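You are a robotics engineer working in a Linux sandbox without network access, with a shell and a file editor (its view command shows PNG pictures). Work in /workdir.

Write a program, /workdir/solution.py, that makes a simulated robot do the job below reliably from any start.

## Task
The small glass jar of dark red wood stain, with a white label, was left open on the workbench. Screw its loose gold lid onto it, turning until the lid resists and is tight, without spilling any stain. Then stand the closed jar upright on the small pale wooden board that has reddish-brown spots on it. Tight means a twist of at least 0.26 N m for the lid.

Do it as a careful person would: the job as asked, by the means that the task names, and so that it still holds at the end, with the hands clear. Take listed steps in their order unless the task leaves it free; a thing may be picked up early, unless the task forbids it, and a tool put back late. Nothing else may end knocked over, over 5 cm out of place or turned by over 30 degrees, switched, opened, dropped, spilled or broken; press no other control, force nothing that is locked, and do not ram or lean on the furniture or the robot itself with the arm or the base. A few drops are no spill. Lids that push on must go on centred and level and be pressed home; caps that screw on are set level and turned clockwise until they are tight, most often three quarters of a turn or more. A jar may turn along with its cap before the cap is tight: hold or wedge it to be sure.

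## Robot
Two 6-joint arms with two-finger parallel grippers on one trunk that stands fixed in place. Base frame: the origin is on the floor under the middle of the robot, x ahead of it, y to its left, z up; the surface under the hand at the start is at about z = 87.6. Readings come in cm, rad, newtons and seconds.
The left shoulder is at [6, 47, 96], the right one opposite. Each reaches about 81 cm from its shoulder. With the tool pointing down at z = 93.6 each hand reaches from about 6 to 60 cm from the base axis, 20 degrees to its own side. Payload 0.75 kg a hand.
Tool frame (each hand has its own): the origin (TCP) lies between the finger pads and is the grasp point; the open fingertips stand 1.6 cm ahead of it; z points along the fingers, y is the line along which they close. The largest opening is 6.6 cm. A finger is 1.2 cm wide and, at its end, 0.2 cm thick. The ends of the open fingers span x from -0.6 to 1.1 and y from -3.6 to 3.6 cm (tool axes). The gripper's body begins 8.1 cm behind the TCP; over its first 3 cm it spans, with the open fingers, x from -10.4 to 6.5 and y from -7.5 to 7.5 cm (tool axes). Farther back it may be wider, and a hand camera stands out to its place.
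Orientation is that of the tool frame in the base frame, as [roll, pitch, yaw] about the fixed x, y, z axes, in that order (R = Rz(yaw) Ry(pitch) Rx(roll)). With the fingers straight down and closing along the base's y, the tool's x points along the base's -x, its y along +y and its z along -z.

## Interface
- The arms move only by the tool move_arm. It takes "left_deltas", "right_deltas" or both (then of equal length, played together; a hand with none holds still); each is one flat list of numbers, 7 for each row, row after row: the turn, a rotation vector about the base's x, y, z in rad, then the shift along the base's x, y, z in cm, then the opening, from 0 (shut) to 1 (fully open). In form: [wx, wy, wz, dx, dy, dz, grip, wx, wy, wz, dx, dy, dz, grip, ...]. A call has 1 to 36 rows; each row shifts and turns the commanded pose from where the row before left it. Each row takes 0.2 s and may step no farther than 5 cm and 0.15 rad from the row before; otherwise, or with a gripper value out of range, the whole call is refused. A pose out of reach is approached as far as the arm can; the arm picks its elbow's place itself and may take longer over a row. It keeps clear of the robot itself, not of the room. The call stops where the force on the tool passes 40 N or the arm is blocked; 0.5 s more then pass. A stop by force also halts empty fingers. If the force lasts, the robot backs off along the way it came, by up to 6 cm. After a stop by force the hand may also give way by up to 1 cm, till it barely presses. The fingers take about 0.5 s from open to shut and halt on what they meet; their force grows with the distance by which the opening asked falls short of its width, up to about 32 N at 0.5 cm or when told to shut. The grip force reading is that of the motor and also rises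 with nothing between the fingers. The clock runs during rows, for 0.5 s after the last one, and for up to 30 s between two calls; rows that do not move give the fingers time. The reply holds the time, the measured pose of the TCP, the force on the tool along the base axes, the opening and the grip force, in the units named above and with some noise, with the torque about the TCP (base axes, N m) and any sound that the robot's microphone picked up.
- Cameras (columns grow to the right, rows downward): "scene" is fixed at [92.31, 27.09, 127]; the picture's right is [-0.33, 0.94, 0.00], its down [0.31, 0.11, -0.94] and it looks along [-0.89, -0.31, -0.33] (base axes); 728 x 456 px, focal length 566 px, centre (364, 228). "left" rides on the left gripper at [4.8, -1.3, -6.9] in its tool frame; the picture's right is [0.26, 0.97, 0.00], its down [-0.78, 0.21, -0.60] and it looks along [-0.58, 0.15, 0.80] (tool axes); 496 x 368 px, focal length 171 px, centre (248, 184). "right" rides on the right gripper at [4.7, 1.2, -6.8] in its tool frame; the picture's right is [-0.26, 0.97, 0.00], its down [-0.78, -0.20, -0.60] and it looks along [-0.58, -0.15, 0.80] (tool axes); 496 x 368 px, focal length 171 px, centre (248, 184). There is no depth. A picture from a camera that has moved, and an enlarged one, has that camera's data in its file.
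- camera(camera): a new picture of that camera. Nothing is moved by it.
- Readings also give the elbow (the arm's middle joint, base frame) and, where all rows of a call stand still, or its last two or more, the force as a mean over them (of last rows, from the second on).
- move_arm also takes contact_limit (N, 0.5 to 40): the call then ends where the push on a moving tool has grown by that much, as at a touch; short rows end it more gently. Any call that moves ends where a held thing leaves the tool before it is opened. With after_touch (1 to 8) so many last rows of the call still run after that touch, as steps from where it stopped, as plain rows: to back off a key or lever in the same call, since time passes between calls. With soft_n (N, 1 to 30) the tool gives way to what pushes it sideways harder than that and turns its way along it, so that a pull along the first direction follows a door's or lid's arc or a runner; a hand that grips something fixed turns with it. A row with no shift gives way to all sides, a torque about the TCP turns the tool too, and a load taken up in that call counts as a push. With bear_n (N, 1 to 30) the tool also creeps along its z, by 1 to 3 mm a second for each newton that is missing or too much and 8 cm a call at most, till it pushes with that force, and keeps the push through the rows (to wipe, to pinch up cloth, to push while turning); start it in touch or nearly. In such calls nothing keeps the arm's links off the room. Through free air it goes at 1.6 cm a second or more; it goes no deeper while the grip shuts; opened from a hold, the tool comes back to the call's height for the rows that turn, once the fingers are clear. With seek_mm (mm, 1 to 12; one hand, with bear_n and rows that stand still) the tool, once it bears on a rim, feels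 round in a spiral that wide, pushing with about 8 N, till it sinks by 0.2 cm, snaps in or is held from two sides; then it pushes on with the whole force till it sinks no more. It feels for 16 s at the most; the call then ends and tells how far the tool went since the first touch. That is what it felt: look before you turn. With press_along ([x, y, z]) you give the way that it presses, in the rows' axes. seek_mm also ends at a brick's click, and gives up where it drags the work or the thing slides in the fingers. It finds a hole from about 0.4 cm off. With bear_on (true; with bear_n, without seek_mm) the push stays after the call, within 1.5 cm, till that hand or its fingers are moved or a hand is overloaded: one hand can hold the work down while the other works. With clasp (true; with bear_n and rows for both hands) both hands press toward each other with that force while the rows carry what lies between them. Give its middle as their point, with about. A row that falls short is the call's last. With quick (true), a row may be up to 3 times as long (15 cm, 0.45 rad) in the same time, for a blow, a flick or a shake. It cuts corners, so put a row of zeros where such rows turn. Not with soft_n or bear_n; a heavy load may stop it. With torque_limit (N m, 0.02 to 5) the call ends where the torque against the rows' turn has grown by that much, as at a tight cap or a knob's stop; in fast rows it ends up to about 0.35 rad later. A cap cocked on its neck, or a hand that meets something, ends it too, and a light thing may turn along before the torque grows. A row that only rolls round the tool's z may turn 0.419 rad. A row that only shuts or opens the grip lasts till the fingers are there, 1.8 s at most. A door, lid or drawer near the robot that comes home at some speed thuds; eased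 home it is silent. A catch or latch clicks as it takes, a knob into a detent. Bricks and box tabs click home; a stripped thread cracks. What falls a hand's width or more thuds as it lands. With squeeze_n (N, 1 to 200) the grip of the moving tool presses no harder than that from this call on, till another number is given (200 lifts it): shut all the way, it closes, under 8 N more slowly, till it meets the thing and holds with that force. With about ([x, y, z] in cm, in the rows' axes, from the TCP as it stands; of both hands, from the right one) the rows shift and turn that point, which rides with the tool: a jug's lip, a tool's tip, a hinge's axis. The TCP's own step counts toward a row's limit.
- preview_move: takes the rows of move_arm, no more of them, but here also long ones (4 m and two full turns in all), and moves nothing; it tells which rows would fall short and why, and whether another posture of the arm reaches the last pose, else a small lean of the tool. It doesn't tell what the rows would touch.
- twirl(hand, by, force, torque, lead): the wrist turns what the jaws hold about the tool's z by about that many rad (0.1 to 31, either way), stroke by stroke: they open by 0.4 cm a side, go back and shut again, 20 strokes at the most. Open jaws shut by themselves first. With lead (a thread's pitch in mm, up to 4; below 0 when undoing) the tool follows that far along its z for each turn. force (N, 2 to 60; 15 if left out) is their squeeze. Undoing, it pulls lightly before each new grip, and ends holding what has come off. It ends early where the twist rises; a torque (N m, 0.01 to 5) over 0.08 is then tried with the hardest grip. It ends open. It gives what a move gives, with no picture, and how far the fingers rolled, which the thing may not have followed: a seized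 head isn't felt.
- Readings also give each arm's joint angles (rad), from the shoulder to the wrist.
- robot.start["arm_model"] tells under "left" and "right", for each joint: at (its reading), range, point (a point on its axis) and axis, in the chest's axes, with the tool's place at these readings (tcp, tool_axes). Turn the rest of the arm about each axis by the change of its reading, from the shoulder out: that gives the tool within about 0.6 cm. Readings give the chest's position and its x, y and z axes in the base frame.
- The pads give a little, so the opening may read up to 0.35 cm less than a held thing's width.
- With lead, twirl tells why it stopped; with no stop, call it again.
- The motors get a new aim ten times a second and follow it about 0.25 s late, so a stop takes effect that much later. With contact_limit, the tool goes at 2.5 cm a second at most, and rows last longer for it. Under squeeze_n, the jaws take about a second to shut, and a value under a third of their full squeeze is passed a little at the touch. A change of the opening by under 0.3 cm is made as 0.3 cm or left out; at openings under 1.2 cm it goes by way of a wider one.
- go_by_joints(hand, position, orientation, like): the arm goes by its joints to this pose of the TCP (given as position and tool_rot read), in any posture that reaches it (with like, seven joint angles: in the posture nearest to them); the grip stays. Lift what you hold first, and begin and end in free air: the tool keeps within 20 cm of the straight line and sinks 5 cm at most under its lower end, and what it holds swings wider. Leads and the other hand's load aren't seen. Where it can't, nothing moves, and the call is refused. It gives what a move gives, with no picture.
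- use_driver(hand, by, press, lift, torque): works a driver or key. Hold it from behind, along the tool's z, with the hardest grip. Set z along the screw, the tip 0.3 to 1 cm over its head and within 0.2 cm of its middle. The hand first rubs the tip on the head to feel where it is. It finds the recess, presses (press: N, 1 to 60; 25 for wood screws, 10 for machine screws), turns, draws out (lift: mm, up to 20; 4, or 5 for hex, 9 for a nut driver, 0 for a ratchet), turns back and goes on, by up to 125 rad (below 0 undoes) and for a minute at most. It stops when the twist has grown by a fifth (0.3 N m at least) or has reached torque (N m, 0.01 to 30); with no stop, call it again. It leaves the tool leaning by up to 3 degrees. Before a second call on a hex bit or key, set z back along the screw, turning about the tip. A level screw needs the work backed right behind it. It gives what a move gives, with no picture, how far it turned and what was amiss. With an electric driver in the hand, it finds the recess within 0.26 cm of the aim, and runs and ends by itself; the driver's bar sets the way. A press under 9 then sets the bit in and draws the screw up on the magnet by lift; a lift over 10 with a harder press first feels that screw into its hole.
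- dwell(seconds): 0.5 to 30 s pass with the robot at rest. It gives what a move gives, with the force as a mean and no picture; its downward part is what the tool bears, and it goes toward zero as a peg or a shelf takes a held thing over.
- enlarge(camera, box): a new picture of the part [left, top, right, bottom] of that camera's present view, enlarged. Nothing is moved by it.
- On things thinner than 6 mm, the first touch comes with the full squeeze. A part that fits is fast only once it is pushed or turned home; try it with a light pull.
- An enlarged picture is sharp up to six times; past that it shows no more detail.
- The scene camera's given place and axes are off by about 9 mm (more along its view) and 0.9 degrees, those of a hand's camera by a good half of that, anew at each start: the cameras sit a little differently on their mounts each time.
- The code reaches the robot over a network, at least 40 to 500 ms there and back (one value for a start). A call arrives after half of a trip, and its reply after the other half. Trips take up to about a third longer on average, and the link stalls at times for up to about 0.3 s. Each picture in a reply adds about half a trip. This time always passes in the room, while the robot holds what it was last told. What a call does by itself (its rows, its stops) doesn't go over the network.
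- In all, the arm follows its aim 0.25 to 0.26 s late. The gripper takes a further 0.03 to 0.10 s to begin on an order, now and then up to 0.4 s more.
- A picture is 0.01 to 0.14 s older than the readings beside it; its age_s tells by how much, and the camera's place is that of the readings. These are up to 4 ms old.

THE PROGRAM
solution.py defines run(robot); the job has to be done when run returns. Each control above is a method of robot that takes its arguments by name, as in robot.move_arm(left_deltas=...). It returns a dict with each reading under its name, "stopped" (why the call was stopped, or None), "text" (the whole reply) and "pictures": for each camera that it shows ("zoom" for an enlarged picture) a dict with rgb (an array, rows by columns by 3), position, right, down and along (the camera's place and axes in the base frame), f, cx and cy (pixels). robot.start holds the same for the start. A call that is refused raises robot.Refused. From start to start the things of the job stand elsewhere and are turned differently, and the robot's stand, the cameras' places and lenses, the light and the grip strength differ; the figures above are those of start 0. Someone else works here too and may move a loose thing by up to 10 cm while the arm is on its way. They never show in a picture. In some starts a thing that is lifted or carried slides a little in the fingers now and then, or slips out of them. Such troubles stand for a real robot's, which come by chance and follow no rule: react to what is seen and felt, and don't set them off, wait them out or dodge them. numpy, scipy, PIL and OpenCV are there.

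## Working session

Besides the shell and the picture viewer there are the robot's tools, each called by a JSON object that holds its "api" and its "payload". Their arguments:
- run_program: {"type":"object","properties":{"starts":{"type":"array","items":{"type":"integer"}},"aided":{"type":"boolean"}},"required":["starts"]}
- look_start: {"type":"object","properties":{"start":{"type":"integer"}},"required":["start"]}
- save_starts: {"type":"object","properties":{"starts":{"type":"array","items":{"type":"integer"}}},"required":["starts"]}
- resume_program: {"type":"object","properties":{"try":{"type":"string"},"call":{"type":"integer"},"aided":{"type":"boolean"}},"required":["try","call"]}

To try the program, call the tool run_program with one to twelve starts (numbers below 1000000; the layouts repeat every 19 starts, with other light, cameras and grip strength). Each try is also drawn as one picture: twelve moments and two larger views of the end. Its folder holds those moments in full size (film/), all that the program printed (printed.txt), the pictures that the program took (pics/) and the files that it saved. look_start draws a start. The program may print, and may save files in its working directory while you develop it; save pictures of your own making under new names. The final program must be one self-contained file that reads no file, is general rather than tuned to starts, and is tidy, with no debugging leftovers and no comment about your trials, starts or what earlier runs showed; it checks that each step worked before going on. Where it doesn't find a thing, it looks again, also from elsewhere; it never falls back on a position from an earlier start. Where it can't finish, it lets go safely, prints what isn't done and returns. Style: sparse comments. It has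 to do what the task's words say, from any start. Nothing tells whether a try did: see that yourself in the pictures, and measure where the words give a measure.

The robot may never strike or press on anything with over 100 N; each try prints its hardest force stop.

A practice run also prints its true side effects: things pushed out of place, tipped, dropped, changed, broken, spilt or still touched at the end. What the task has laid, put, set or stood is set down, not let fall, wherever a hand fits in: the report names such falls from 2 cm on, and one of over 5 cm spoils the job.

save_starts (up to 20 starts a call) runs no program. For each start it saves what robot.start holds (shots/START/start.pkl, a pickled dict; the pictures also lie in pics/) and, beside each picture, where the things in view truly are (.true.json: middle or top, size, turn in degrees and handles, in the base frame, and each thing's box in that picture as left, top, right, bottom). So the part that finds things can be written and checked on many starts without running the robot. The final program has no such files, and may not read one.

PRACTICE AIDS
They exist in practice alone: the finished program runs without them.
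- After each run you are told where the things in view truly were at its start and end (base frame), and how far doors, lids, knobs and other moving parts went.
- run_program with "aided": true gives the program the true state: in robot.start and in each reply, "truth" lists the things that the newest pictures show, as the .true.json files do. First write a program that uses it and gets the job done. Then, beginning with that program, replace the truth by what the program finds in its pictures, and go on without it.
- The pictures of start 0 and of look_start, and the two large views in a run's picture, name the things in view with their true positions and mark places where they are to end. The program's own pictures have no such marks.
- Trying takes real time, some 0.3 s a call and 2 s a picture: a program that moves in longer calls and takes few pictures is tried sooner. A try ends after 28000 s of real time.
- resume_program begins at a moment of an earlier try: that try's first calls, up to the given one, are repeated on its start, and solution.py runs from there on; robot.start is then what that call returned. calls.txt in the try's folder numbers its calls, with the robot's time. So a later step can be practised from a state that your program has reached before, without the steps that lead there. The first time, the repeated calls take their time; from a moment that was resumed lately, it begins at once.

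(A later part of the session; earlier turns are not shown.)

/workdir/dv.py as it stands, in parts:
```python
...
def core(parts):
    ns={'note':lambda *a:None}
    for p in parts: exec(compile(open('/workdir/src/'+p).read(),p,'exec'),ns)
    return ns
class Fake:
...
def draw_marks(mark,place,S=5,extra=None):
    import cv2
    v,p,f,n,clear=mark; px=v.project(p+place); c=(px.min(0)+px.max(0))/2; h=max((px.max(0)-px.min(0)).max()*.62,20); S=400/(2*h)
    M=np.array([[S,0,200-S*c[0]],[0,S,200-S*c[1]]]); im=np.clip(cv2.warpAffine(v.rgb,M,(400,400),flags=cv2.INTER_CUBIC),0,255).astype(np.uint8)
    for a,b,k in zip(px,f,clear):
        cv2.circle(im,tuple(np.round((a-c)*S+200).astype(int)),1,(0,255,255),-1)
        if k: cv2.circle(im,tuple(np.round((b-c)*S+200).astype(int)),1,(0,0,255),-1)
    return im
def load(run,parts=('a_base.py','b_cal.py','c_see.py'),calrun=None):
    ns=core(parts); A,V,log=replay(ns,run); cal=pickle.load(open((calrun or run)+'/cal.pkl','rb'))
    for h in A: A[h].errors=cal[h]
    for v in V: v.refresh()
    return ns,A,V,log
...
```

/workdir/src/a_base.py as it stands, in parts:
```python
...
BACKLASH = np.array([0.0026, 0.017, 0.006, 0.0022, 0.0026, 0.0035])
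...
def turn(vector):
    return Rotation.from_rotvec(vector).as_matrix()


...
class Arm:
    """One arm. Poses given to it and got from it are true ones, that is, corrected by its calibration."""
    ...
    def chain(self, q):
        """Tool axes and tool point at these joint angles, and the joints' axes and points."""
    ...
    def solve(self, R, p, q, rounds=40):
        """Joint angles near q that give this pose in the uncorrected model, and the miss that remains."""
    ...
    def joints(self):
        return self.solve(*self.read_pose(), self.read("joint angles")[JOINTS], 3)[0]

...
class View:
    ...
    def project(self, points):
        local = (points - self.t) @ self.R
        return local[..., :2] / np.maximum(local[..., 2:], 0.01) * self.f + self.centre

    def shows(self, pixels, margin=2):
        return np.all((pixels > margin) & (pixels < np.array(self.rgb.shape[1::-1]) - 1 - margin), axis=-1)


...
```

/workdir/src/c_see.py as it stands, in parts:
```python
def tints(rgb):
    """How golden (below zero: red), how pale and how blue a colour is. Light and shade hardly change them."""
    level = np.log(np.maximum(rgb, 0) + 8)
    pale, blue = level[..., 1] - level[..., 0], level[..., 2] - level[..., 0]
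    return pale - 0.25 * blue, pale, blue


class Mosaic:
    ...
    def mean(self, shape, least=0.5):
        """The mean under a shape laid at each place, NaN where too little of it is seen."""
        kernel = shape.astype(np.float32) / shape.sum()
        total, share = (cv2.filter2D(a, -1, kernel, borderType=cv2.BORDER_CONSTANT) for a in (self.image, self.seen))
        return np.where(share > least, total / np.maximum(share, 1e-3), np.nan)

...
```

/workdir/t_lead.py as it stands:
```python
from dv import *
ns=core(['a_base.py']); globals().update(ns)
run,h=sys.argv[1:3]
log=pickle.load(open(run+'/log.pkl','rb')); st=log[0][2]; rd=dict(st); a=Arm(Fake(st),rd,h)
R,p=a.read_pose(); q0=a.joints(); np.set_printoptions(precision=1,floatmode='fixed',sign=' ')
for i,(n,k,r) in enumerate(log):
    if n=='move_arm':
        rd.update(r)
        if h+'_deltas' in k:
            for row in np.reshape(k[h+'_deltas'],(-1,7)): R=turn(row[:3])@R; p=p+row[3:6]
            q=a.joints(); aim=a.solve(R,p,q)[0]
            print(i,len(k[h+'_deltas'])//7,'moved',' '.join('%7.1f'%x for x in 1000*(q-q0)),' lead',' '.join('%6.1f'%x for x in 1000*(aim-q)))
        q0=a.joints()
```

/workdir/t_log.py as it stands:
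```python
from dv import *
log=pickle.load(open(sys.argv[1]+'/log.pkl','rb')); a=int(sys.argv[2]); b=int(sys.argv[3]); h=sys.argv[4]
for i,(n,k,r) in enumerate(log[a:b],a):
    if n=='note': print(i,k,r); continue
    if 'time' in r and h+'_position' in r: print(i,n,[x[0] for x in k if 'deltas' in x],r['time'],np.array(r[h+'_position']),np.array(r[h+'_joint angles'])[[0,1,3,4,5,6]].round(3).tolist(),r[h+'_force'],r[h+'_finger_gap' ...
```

View /workdir/runs/011_start1/film.png

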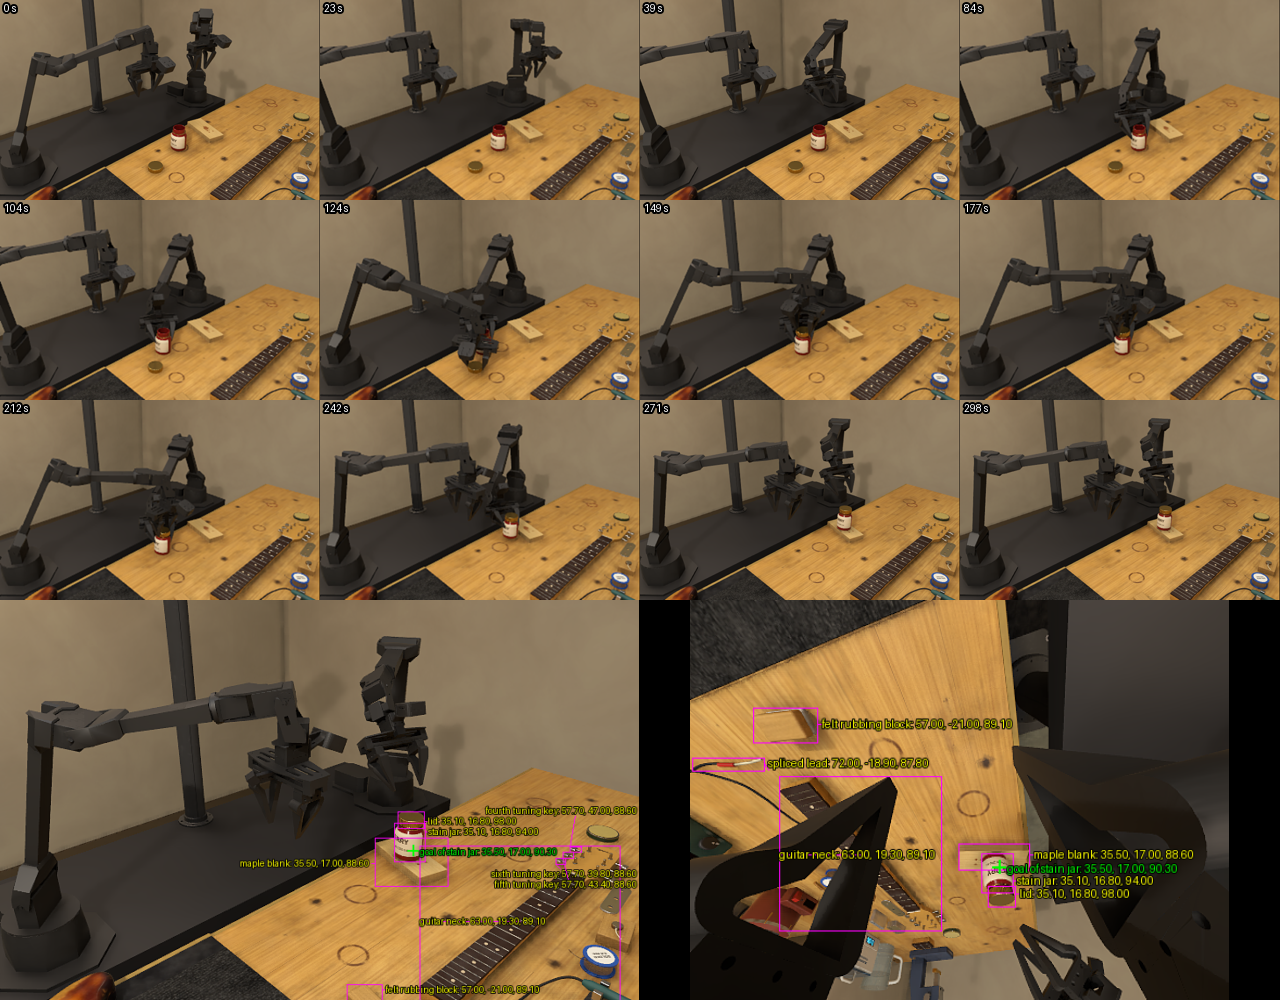

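```bash
cd /workdir; export OMP_NUM_THREADS=1; python3 t_log.py runs/011_start0 105 122 left; grep -v "   go" runs/011_start1/out.txt | tail -22 | cut -c1-200
cat > t_c1.py <<'E'
from dv import *
import cv2
ims=[]
for run in('runs/011_start0','runs/011_start1'):
    ns,A,V,log=load(run)
    for v in V:
        if v.zoom and v.name=='left' and v.i>100:
            T=v.T['lid']; g=np.array(T['centre'])+[0,0,.75]
            out=[]
            for sh in (ns['LID_TOP'],ns['lathe']((2.5,-.05),(2.55,-.3),(2.55,-1.45))):
                top,share=ns['fit_outline']([v],sh,ns['lid_edge'],g,2,1.0); out.append((top-g,round(share,2)))
            print(run,v.i,g,out)
            ims.append(draw_marks(ns['fit_outline'].marks[0],top))
ims=ims[:8]
while len(ims)%4: ims.append(ims[0]*0)
cv2.imwrite('pics/c1.png',np.vstack([np.hstack(ims[i:i+4]) for i in range(0,len(ims),4)])[...,::-1])
E
python3 t_c1.py
```

```text
106 move_arm ['l'] 160.0 [30.16 -4.24 93.69] [1.368, 0.492, 1.838, -1.97, 0.815, 2.318] [0.6, -3.6, -9.8] 5.88 32.2 None
107 move_arm ['l'] 161.0 [30.26 -4.06 93.95] [1.368, 0.487, 1.841, -1.972, 0.824, 2.321] [2.8, -16.1, -10.3] 5.88 32.4 None
109 move_arm ['l'] 164.7 [33.78 12.   95.12] [1.241, 0.206, 2.299, -2.007, 0.97, 2.485] [4.4, -13.1, -4.0] 5.0 31.7 None
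110 move_arm ['l'] 166.1 [33.85 12.12 95.05] [1.237, 0.211, 2.306, -2.025, 0.983, 2.51] [-0.9, 2.5, 11.7] 5.0 32.0 None
111 move_arm ['l'] 167.0 [33.9  11.95 95.  ] [1.241, 0.222, 2.297, -2.018, 0.993, 2.499] [-5.2, 13.0, 17.1] 5.0 31.8 None
112 move_arm ['l'] 168.2 [33.92 11.92 94.96] [1.239, 0.222, 2.297, -2.025, 0.99, 2.503] [-2.6, 2.5, 22.5] 5.0 32.0 None
113 move_arm ['l'] 169.2 [33.94 11.92 94.93] [1.239, 0.222, 2.297, -2.025, 0.988, 2.508] [-0.6, 0.3, 27.9] 5.0 32.0 None
114 move_arm ['l'] 170.1 [33.96 11.92 94.92] [1.236, 0.216, 2.297, -2.023, 0.974, 2.51] [-0.9, 0.2, 29.8] 5.0 31.9 None
116 move_arm ['l'] 171.8 [33.18 12.53 91.25] [1.239, 0.262, 2.32, -1.991, 0.92, 2.569] [0.9, -0.7, 3.8] 6.59 0.1 None
117 move_arm ['l'] 173.2 [31.15 13.67 91.14] [1.278, 0.187, 2.361, -1.868, 0.857, 2.513] [4.6, -10.9, -9.3] 6.59 0.0 None
118 move_arm ['l'] 174.9 [ 28.5   14.05 101.49] [1.382, -0.106, 2.328, -1.609, 0.925, 2.112] [2.8, 0.7, -8.0] 6.59 0.2 None
119 move_arm ['r'] 175.9 [ 28.48  14.01 101.57] [1.384, -0.106, 2.325, -1.607, 0.925, 2.107] [2.1, 1.7, -7.3] 6.59 0.2 None
120 move_arm ['r'] 176.9 [ 28.48  13.99 101.61] [1.384, -0.106, 2.323, -1.607, 0.925, 2.107] [2.3, 0.7, -7.8] 6.59 0.2 None
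121 move_arm ['l'] 178.5 [ 32.83  12.05 104.05] [1.122, -0.033, 1.829, -0.606, 0.918, 0.991] [-5.1, 7.1, -2.0] 6.59 0.2 None
88 t190 stopped right stopped in row 16 (right hand): the torque grew by the amount asked; the commanded pose is now the measured on
89 t190 stroke 78.41 -0.38 [33.42 -5.79 97.13] [ 0.95 -2.22] <lid [33.2, -5.8, 96.1] tilt 2 yaw 87.0> <jar [33.2, -6.0, 92.1] tilt 2 yaw -39.0>
95 t201 regrip [-0.22 -0.05  0.07] 9.22 0.75 <lid [33.2, -5.8, 96.1] tilt 2 yaw 87.0> <jar [33.2, -6.0, 92.1] tilt 2 yaw -39.0>
99 t207 finish 260.13 0.37 -0.38 4.88 <lid [33.2, -5.8, 96.1] tilt 2 yaw 87.0>
101 t209 finish 261.47 0.39 -0.35 4.88 <lid [33.2, -5.8, 96.1] tilt 2 yaw 85.0>
103 t212 finish 263.54 0.41 -0.30 4.88 <lid [33.2, -5.8, 96.1] tilt 2 yaw 83.0>
105 t214 finish 265.65 0.41 -0.38 4.88 <lid [33.2, -5.8, 96.1] tilt 2 yaw 81.0>
107 t216 finish 267.33 0.50 -0.36 4.88 <lid [33.2, -5.8, 96.1] tilt 2 yaw 80.0>
113 t227 spot_board [35.6 17. ] 165 0.77
115 t235 carry [33.59 -5.67] 1.00 5.81 <jar [33.3, -6.0, 93.0] tilt 1 yaw -41.0>
118 t242 carry [34.88  8.86] 1.00 5.81 <jar [34.6, 8.6, 93.3] tilt 1 yaw -32.0>
120 t245 carry [34.88  8.86] 3.30 5.81 <jar [34.5, 8.8, 95.2] tilt 0 yaw -31.0>
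123 t250 carry [35.6 17. ] 3.30 5.81 <jar [35.1, 16.9, 95.3] tilt 0 yaw -24.0>
125 t250 spot_board [35.6 17. ] 165 0.58
127 t259 lowered [-0.   -0.   -0.12] <jar [35.1, 16.8, 94.0] tilt 0 yaw -24.0>
132 t269 measure_jar left [35.25 17.01 98.75] 0.36 <jar [35.1, 16.8, 94.0] tilt 0 yaw -24.0>
134 t269 spot_lid [65.2 39.2] 0.57
136 t276 measure_jar left [64.66 39.79 98.75] 0.06 <jar [35.1, 16.8, 94.0] tilt 0 yaw -24.0>
140 t283 spot_lid [35.  16.8] 0.51
142 t287 measure_jar left [34.2  17.11 98.75] 0.23 <jar [35.1, 16.8, 94.0] tilt 0 yaw -24.0>
146 t292 spot_lid [35.4 16.8] 0.48
148 t296 measure_jar left [35.26 17.01 98.75] 0.32 <jar [35.1, 16.8, 94.0] tilt 0 yaw -24.0>
runs/011_start0 122 [35.6  11.5  96.75] [(array([-0.05, -0.04,  0.  ]), np.float64(0.32)), (array([-0.37,  0.01,  0.  ]), np.float64(0.39))]
runs/011_start1 132 [35.1  16.8  98.75] [(array([0.15, 0.21, 0.  ]), np.float64(0.35)), (array([-0.19,  0.24,  0.  ]), np.float64(0.45))]
runs/011_start1 136 [35.1  16.8  98.75] [(array([0., 0., 0.]), np.float64(0.0)), (array([0., 0., 0.]), np.float64(0.0))]
runs/011_start1 142 [35.1  16.8  98.75] [(array([0.11, 0.21, 0.  ]), np.float64(0.27)), (array([-0.22,  0.24,  0.  ]), np.float64(0.44))]
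runs/011_start1 148 [35.1  16.8  98.75] [(array([0.16, 0.21, 0.  ]), np.float64(0.31)), (array([-0.2 ,  0.24,  0.  ]), np.float64(0.47))]
```

View /workdir/pics/c1.png

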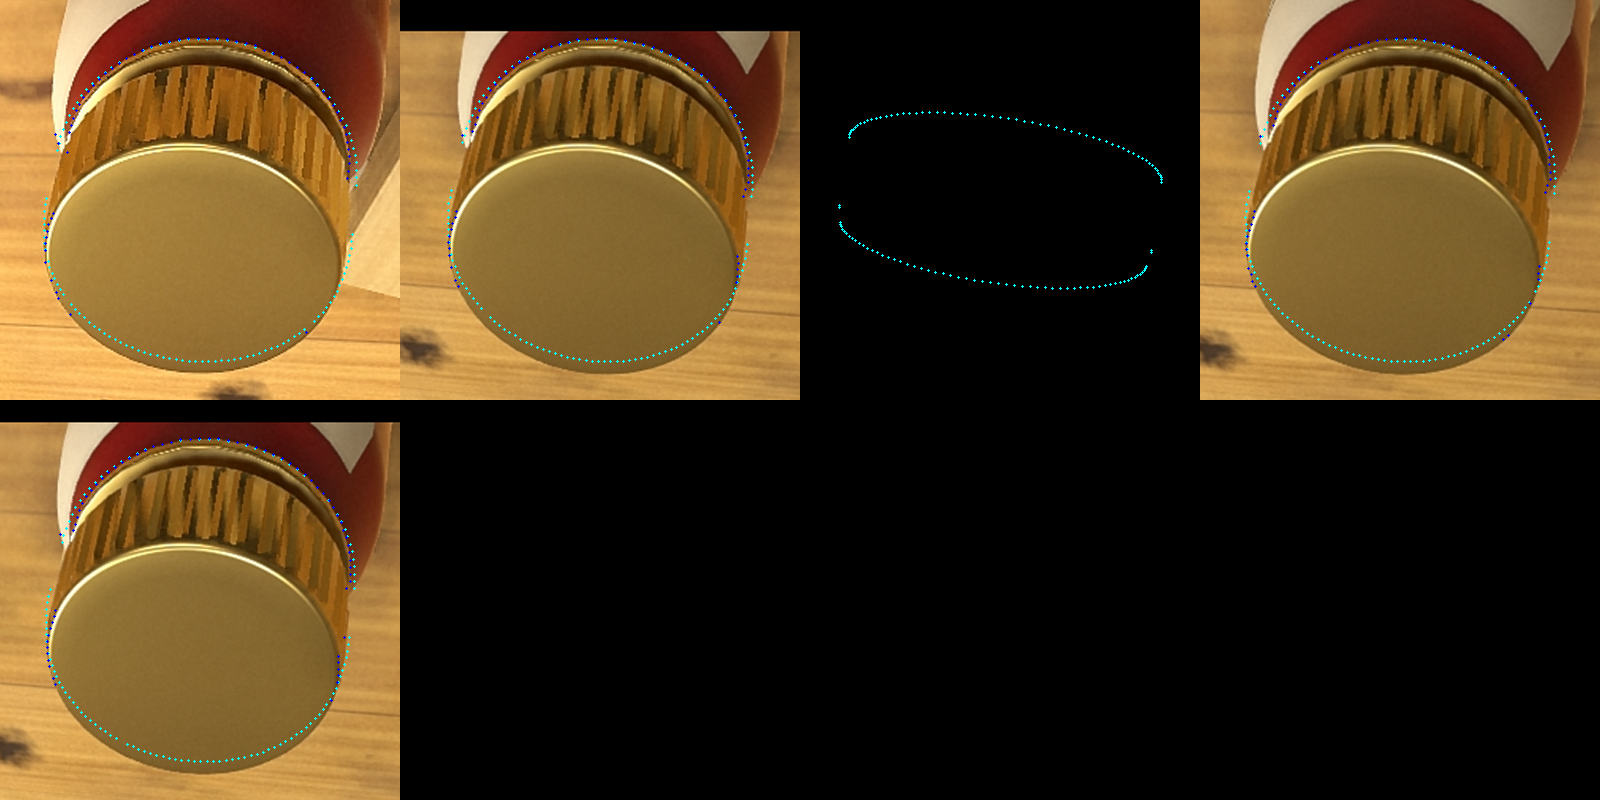

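```bash
cd /workdir; export OMP_NUM_THREADS=1; cat > t_c2.py <<'E'
from dv import *
import cv2
ims=[]
for run,idx in(('runs/011_start0',(31,34,108,115)),('runs/011_start1',(115,120,123,127))):
    ns,A,V,log=load(run)
    for v in V:
        if v.i in idx: ims.append(v.rgb.astype(np.uint8))
cv2.imwrite('pics/c2.png',np.vstack([np.hstack(ims[i:i+4]) for i in range(0,len(ims),4)])[...,::-1])
E
python3 t_c2.py; python3 t_lead.py runs/011_start1 left | awk '{print $1,$11,$12,$13,$14,$15,$16}' | head -60 | column -t
```

```text
bash: column: command not found
```

View /workdir/pics/c2.png

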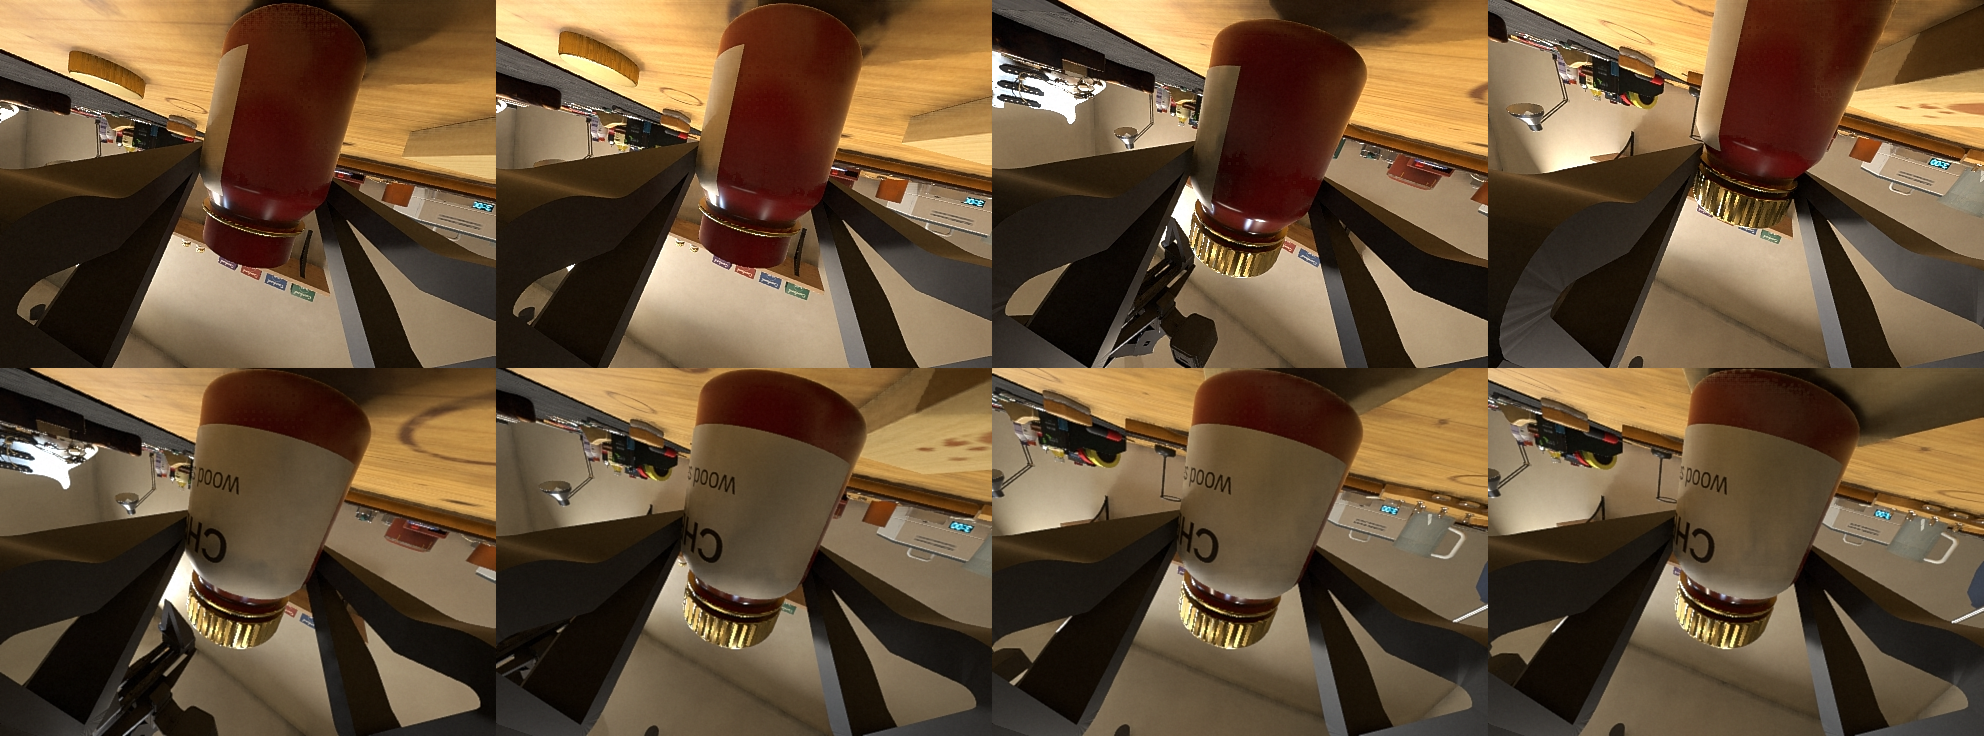

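```bash
cd /workdir; export OMP_NUM_THREADS=1; cat > t_lead2.py <<'E'
from dv import *
ns=core(['a_base.py']); globals().update(ns)
np.set_printoptions(precision=1,floatmode='fixed',sign=' ')
S0=np.array([0,-.017,-.003,0,0,0])
for run in sys.argv[1:]:
  for h in('left','right'):
    log=pickle.load(open(run+'/log.pkl','rb')); st=log[0][2]; rd=dict(st); a=Arm(Fake(st),rd,h)
    q0=a.joints(); R,p,_=a.chain(q0+S0); out=[]
    for i,(n,k,r) in enumerate(log):
        if n=='move_arm':
            rd.update(r)
            if h+'_deltas' in k:
                if r['stopped']: break
                D=np.reshape(k[h+'_deltas'],(-1,7))
                for row in D: R=turn(row[:3])@R; p=p+row[3:6]
                q=a.joints(); aim=a.solve(R,p,q)[0]
                out.append(np.where(abs(q-q0)>.01,1000*(aim-q-np.sign(q-q0)*BACKLASH),np.nan))
            q0=a.joints()
    out=np.array(out); print(run,h,*[np.nanpercentile(out,k,axis=0) for k in(5,50,95)])
E
python3 t_lead2.py runs/011_start0 runs/011_start1 runs/006_start0 runs/006_start2 runs/005_start3
```

```text
runs/011_start0 left [ -1.9 -31.2 -10.3 -13.0 -24.9 -10.7] [  0.7 -22.5  -1.8  -2.1   2.5  -0.9] [  3.1   0.9  12.3   5.6  14.0  16.8]
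runs/011_start0 right [ -6.1 -27.9 -17.9  -3.0  -7.1  -6.4] [ -3.6 -20.3  -8.3  -0.5   0.9  -3.2] [ 0.1 -7.2 -1.3  3.2  7.1  0.9]
runs/011_start1 left [-12.1 -31.5  -5.6 -17.9 -13.1 -20.7] [ -4.1 -22.6   1.8  -2.7  -5.5  -1.9] [ 0.0 -7.9 19.8 13.8  0.8 10.0]
runs/011_start1 right [ -1.0 -37.5  -6.0  -4.5  -9.2  -2.5] [  1.0 -26.4   0.1  -1.2  -0.9   3.3] [  5.2 -17.9   8.5   3.6   4.3   7.7]
runs/006_start0 left [ -547.8  -324.8  -337.5  1848.5 -1318.6 -1406.6] [ -537.3  -303.9  -280.8  1869.1 -1315.1 -1378.7] [ -109.5   -68.9   -40.2  1892.5  -329.6 -1013.3]
runs/006_start0 right [ -1.2 -24.3 -11.8  -2.0  -3.3  -3.0] [  1.5 -21.3  -4.4  -0.8   0.5  -0.4] [  4.7 -17.2   1.1   4.5   5.0   6.2]
runs/006_start2 left [ -551.6  -317.6  -338.3  1853.4 -1325.0 -1406.9] [ -543.8  -297.6  -271.0  1868.8 -1315.2 -1379.1] [ -108.3   -55.8   -55.9  1882.2  -264.5 -1072.1]
runs/006_start2 right [ -2.2 -30.8  -6.3  -0.7 -13.7  -5.1] [ -1.8 -27.4   2.5   0.0  -5.7  -0.5] [  1.1 -21.8   9.8   1.8  -2.5   2.0]
runs/005_start3 left [ -3.5 -21.8 -17.3  -5.7  -4.9  -0.9] [  0.5 -15.1  -7.9  -1.1   1.8   2.4] [  3.4 -12.1  -5.1  -0.6   7.5   8.5]
runs/005_start3 right [ -4.8 -34.5  -5.8  -2.8  -7.8  -6.3] [ -3.0 -26.3  -2.8  -0.5  -1.4  -2.8] [ -1.3 -15.3  10.4   2.5   4.5   0.9]
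```

```bash
cd /workdir; export OMP_NUM_THREADS=1; cat > t_c3.py <<'E'
from dv import *
import cv2
rng=np.random.default_rng(0)
for run in('runs/011_start0','runs/011_start1'):
    ns,A,V,log=load(run); tints=ns['tints']
    def e1(i,o): return np.clip(tints(i)[0]-tints(o)[0],0,.2)*(i[...,0]>45)/.03
    def e2(i,o):
        shade=np.abs(np.log((i[...,0]+8)/(o[...,0]+8)))
        return (np.clip(tints(i)[0]-tints(o)[0],-.05,.2)/.06+np.minimum(shade/.4,.8))*(i[...,0]>45)
    def e3(i,o):
        shade=np.abs(np.log((i[...,0]+8)/(o[...,0]+8)))
        return (np.clip(tints(i)[0]-tints(o)[0],-.05,.2)/.04+np.minimum(shade/.3,.9))*(i[...,0]>45)
    for v in V:
        if not v.zoom or 'lid' not in v.T: continue
        T=v.T['lid']; g=np.array(T['centre'])+[0,0,.75]
        if not v.shows(v.project(g)): continue
        out=[]
        for e in(ns['lid_edge'],e1,e2,e3):
            res=[ns['fit_outline']([v],ns['LID_TOP'],e,g+[*d,0],2,1.0) for d in((0,0),(.6,0),(-.4,.5),(-.3,-.6))]
            P=np.array([r[0]-g for r in res])[:,:2]
            out.append('%s sd %.2f sh %.2f'%(P.mean(0),P.std(0).max(),min(r[1] for r in res)))
        print(run[-1],v.i,v.name,g[2],' | '.join(out))
E
python3 t_c3.py
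```

```text
0 47 right 89.05 [-0.36 -0.12] sd 0.00 sh 0.90 | [-0.36 -0.12] sd 0.00 sh 1.00 | [-0.36 -0.12] sd 0.00 sh 1.00 | [-0.36 -0.12] sd 0.00 sh 1.00
0 49 right 89.05 [-0.33 -0.12] sd 0.00 sh 0.73 | [-0.33 -0.13] sd 0.00 sh 0.97 | [-0.31 -0.13] sd 0.00 sh 0.89 | [-0.31 -0.13] sd 0.00 sh 0.97
0 60 right 100.45 [-0.31 -0.03] sd 0.00 sh 0.56 | [-0.31 -0.03] sd 0.00 sh 0.88 | [-0.31 -0.03] sd 0.00 sh 0.88 | [-0.31 -0.02] sd 0.00 sh 0.89
0 70 right 97.05 [-0.64 -0.08] sd 0.23 sh 0.37 | [-0.22 -0.03] sd 0.00 sh 0.88 | [-0.2  -0.03] sd 0.00 sh 0.91 | [-0.21 -0.03] sd 0.00 sh 0.91
0 78 right 96.95 [-0.78 -0.09] sd 0.22 sh 0.39 | [-0.39 -0.01] sd 0.00 sh 0.87 | [-0.38 -0.01] sd 0.00 sh 0.92 | [-0.38 -0.01] sd 0.00 sh 0.91
0 87 right 96.85 [-0.62 -0.06] sd 0.21 sh 0.38 | [-0.24 -0.02] sd 0.00 sh 0.87 | [-0.23 -0.02] sd 0.00 sh 0.91 | [-0.23 -0.02] sd 0.00 sh 0.91
0 104 right 96.85 [-0.34  0.06] sd 0.01 sh 0.27 | [-0.36  0.05] sd 0.00 sh 0.50 | [-0.34  0.03] sd 0.00 sh 0.55 | [-0.34  0.05] sd 0.01 sh 0.60
0 122 left 96.75 [-0.31 -0.03] sd 0.44 sh 0.25 | [-0.2  -0.02] sd 0.26 sh 0.23 | [-0.04 -0.05] sd 0.00 sh 0.79 | [-0.04 -0.05] sd 0.00 sh 0.90
1 48 right 89.05 [0.15 0.13] sd 0.00 sh 0.98 | [0.15 0.13] sd 0.00 sh 1.00 | [0.14 0.13] sd 0.00 sh 1.00 | [0.15 0.13] sd 0.00 sh 1.00
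1 50 right 89.05 [0.16 0.12] sd 0.00 sh 0.91 | [0.16 0.12] sd 0.00 sh 0.98 | [0.15 0.12] sd 0.00 sh 0.97 | [0.16 0.12] sd 0.00 sh 0.99
1 59 right 100.15 [0.11 0.09] sd 0.00 sh 0.54 | [0.11 0.09] sd 0.00 sh 0.57 | [0.11 0.09] sd 0.00 sh 0.56 | [0.11 0.09] sd 0.00 sh 0.56
1 62 right 100.15 [-0.   0.2] sd 0.19 sh 0.28 | [0.19 0.15] sd 0.00 sh 0.91 | [0.2  0.15] sd 0.00 sh 0.93 | [0.2  0.15] sd 0.00 sh 0.93
1 73 right 96.95 [-0.09  0.13] sd 0.23 sh 0.40 | [0.15 0.15] sd 0.00 sh 0.93 | [0.15 0.15] sd 0.00 sh 0.93 | [0.15 0.15] sd 0.00 sh 0.93
1 85 right 96.85 [0.16 0.12] sd 0.00 sh 0.76 | [0.17 0.11] sd 0.00 sh 0.92 | [0.18 0.11] sd 0.00 sh 0.93 | [0.18 0.11] sd 0.00 sh 0.92
1 95 right 96.85 [0.16 0.09] sd 0.00 sh 0.74 | [0.16 0.09] sd 0.00 sh 0.92 | [0.16 0.08] sd 0.00 sh 0.93 | [0.16 0.08] sd 0.00 sh 0.92
1 112 right 96.85 [0.14 0.15] sd 0.00 sh 0.68 | [0.1  0.18] sd 0.02 sh 0.84 | [0.14 0.14] sd 0.01 sh 0.90 | [0.13 0.15] sd 0.01 sh 0.89
1 124 right 100.05 [ 0.06 -0.04] sd 0.01 sh 0.21 | [0.05 0.  ] sd 0.00 sh 0.68 | [0.06 0.02] sd 0.00 sh 0.79 | [0.06 0.03] sd 0.01 sh 0.89
1 132 left 98.75 [-0.43  0.24] sd 0.59 sh 0.23 | [0.17 0.21] sd 0.00 sh 0.81 | [0.18 0.2 ] sd 0.00 sh 0.96 | [0.17 0.21] sd 0.00 sh 0.97
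1 142 left 98.75 [-0.47  0.26] sd 0.59 sh 0.23 | [0.13 0.2 ] sd 0.00 sh 0.75 | [0.14 0.21] sd 0.00 sh 0.95 | [0.14 0.21] sd 0.00 sh 0.97
1 148 left 98.75 [-0.43  0.24] sd 0.60 sh 0.21 | [0.15 0.22] sd 0.00 sh 0.81 | [0.16 0.22] sd 0.00 sh 0.95 | [0.16 0.22] sd 0.00 sh 0.96
```

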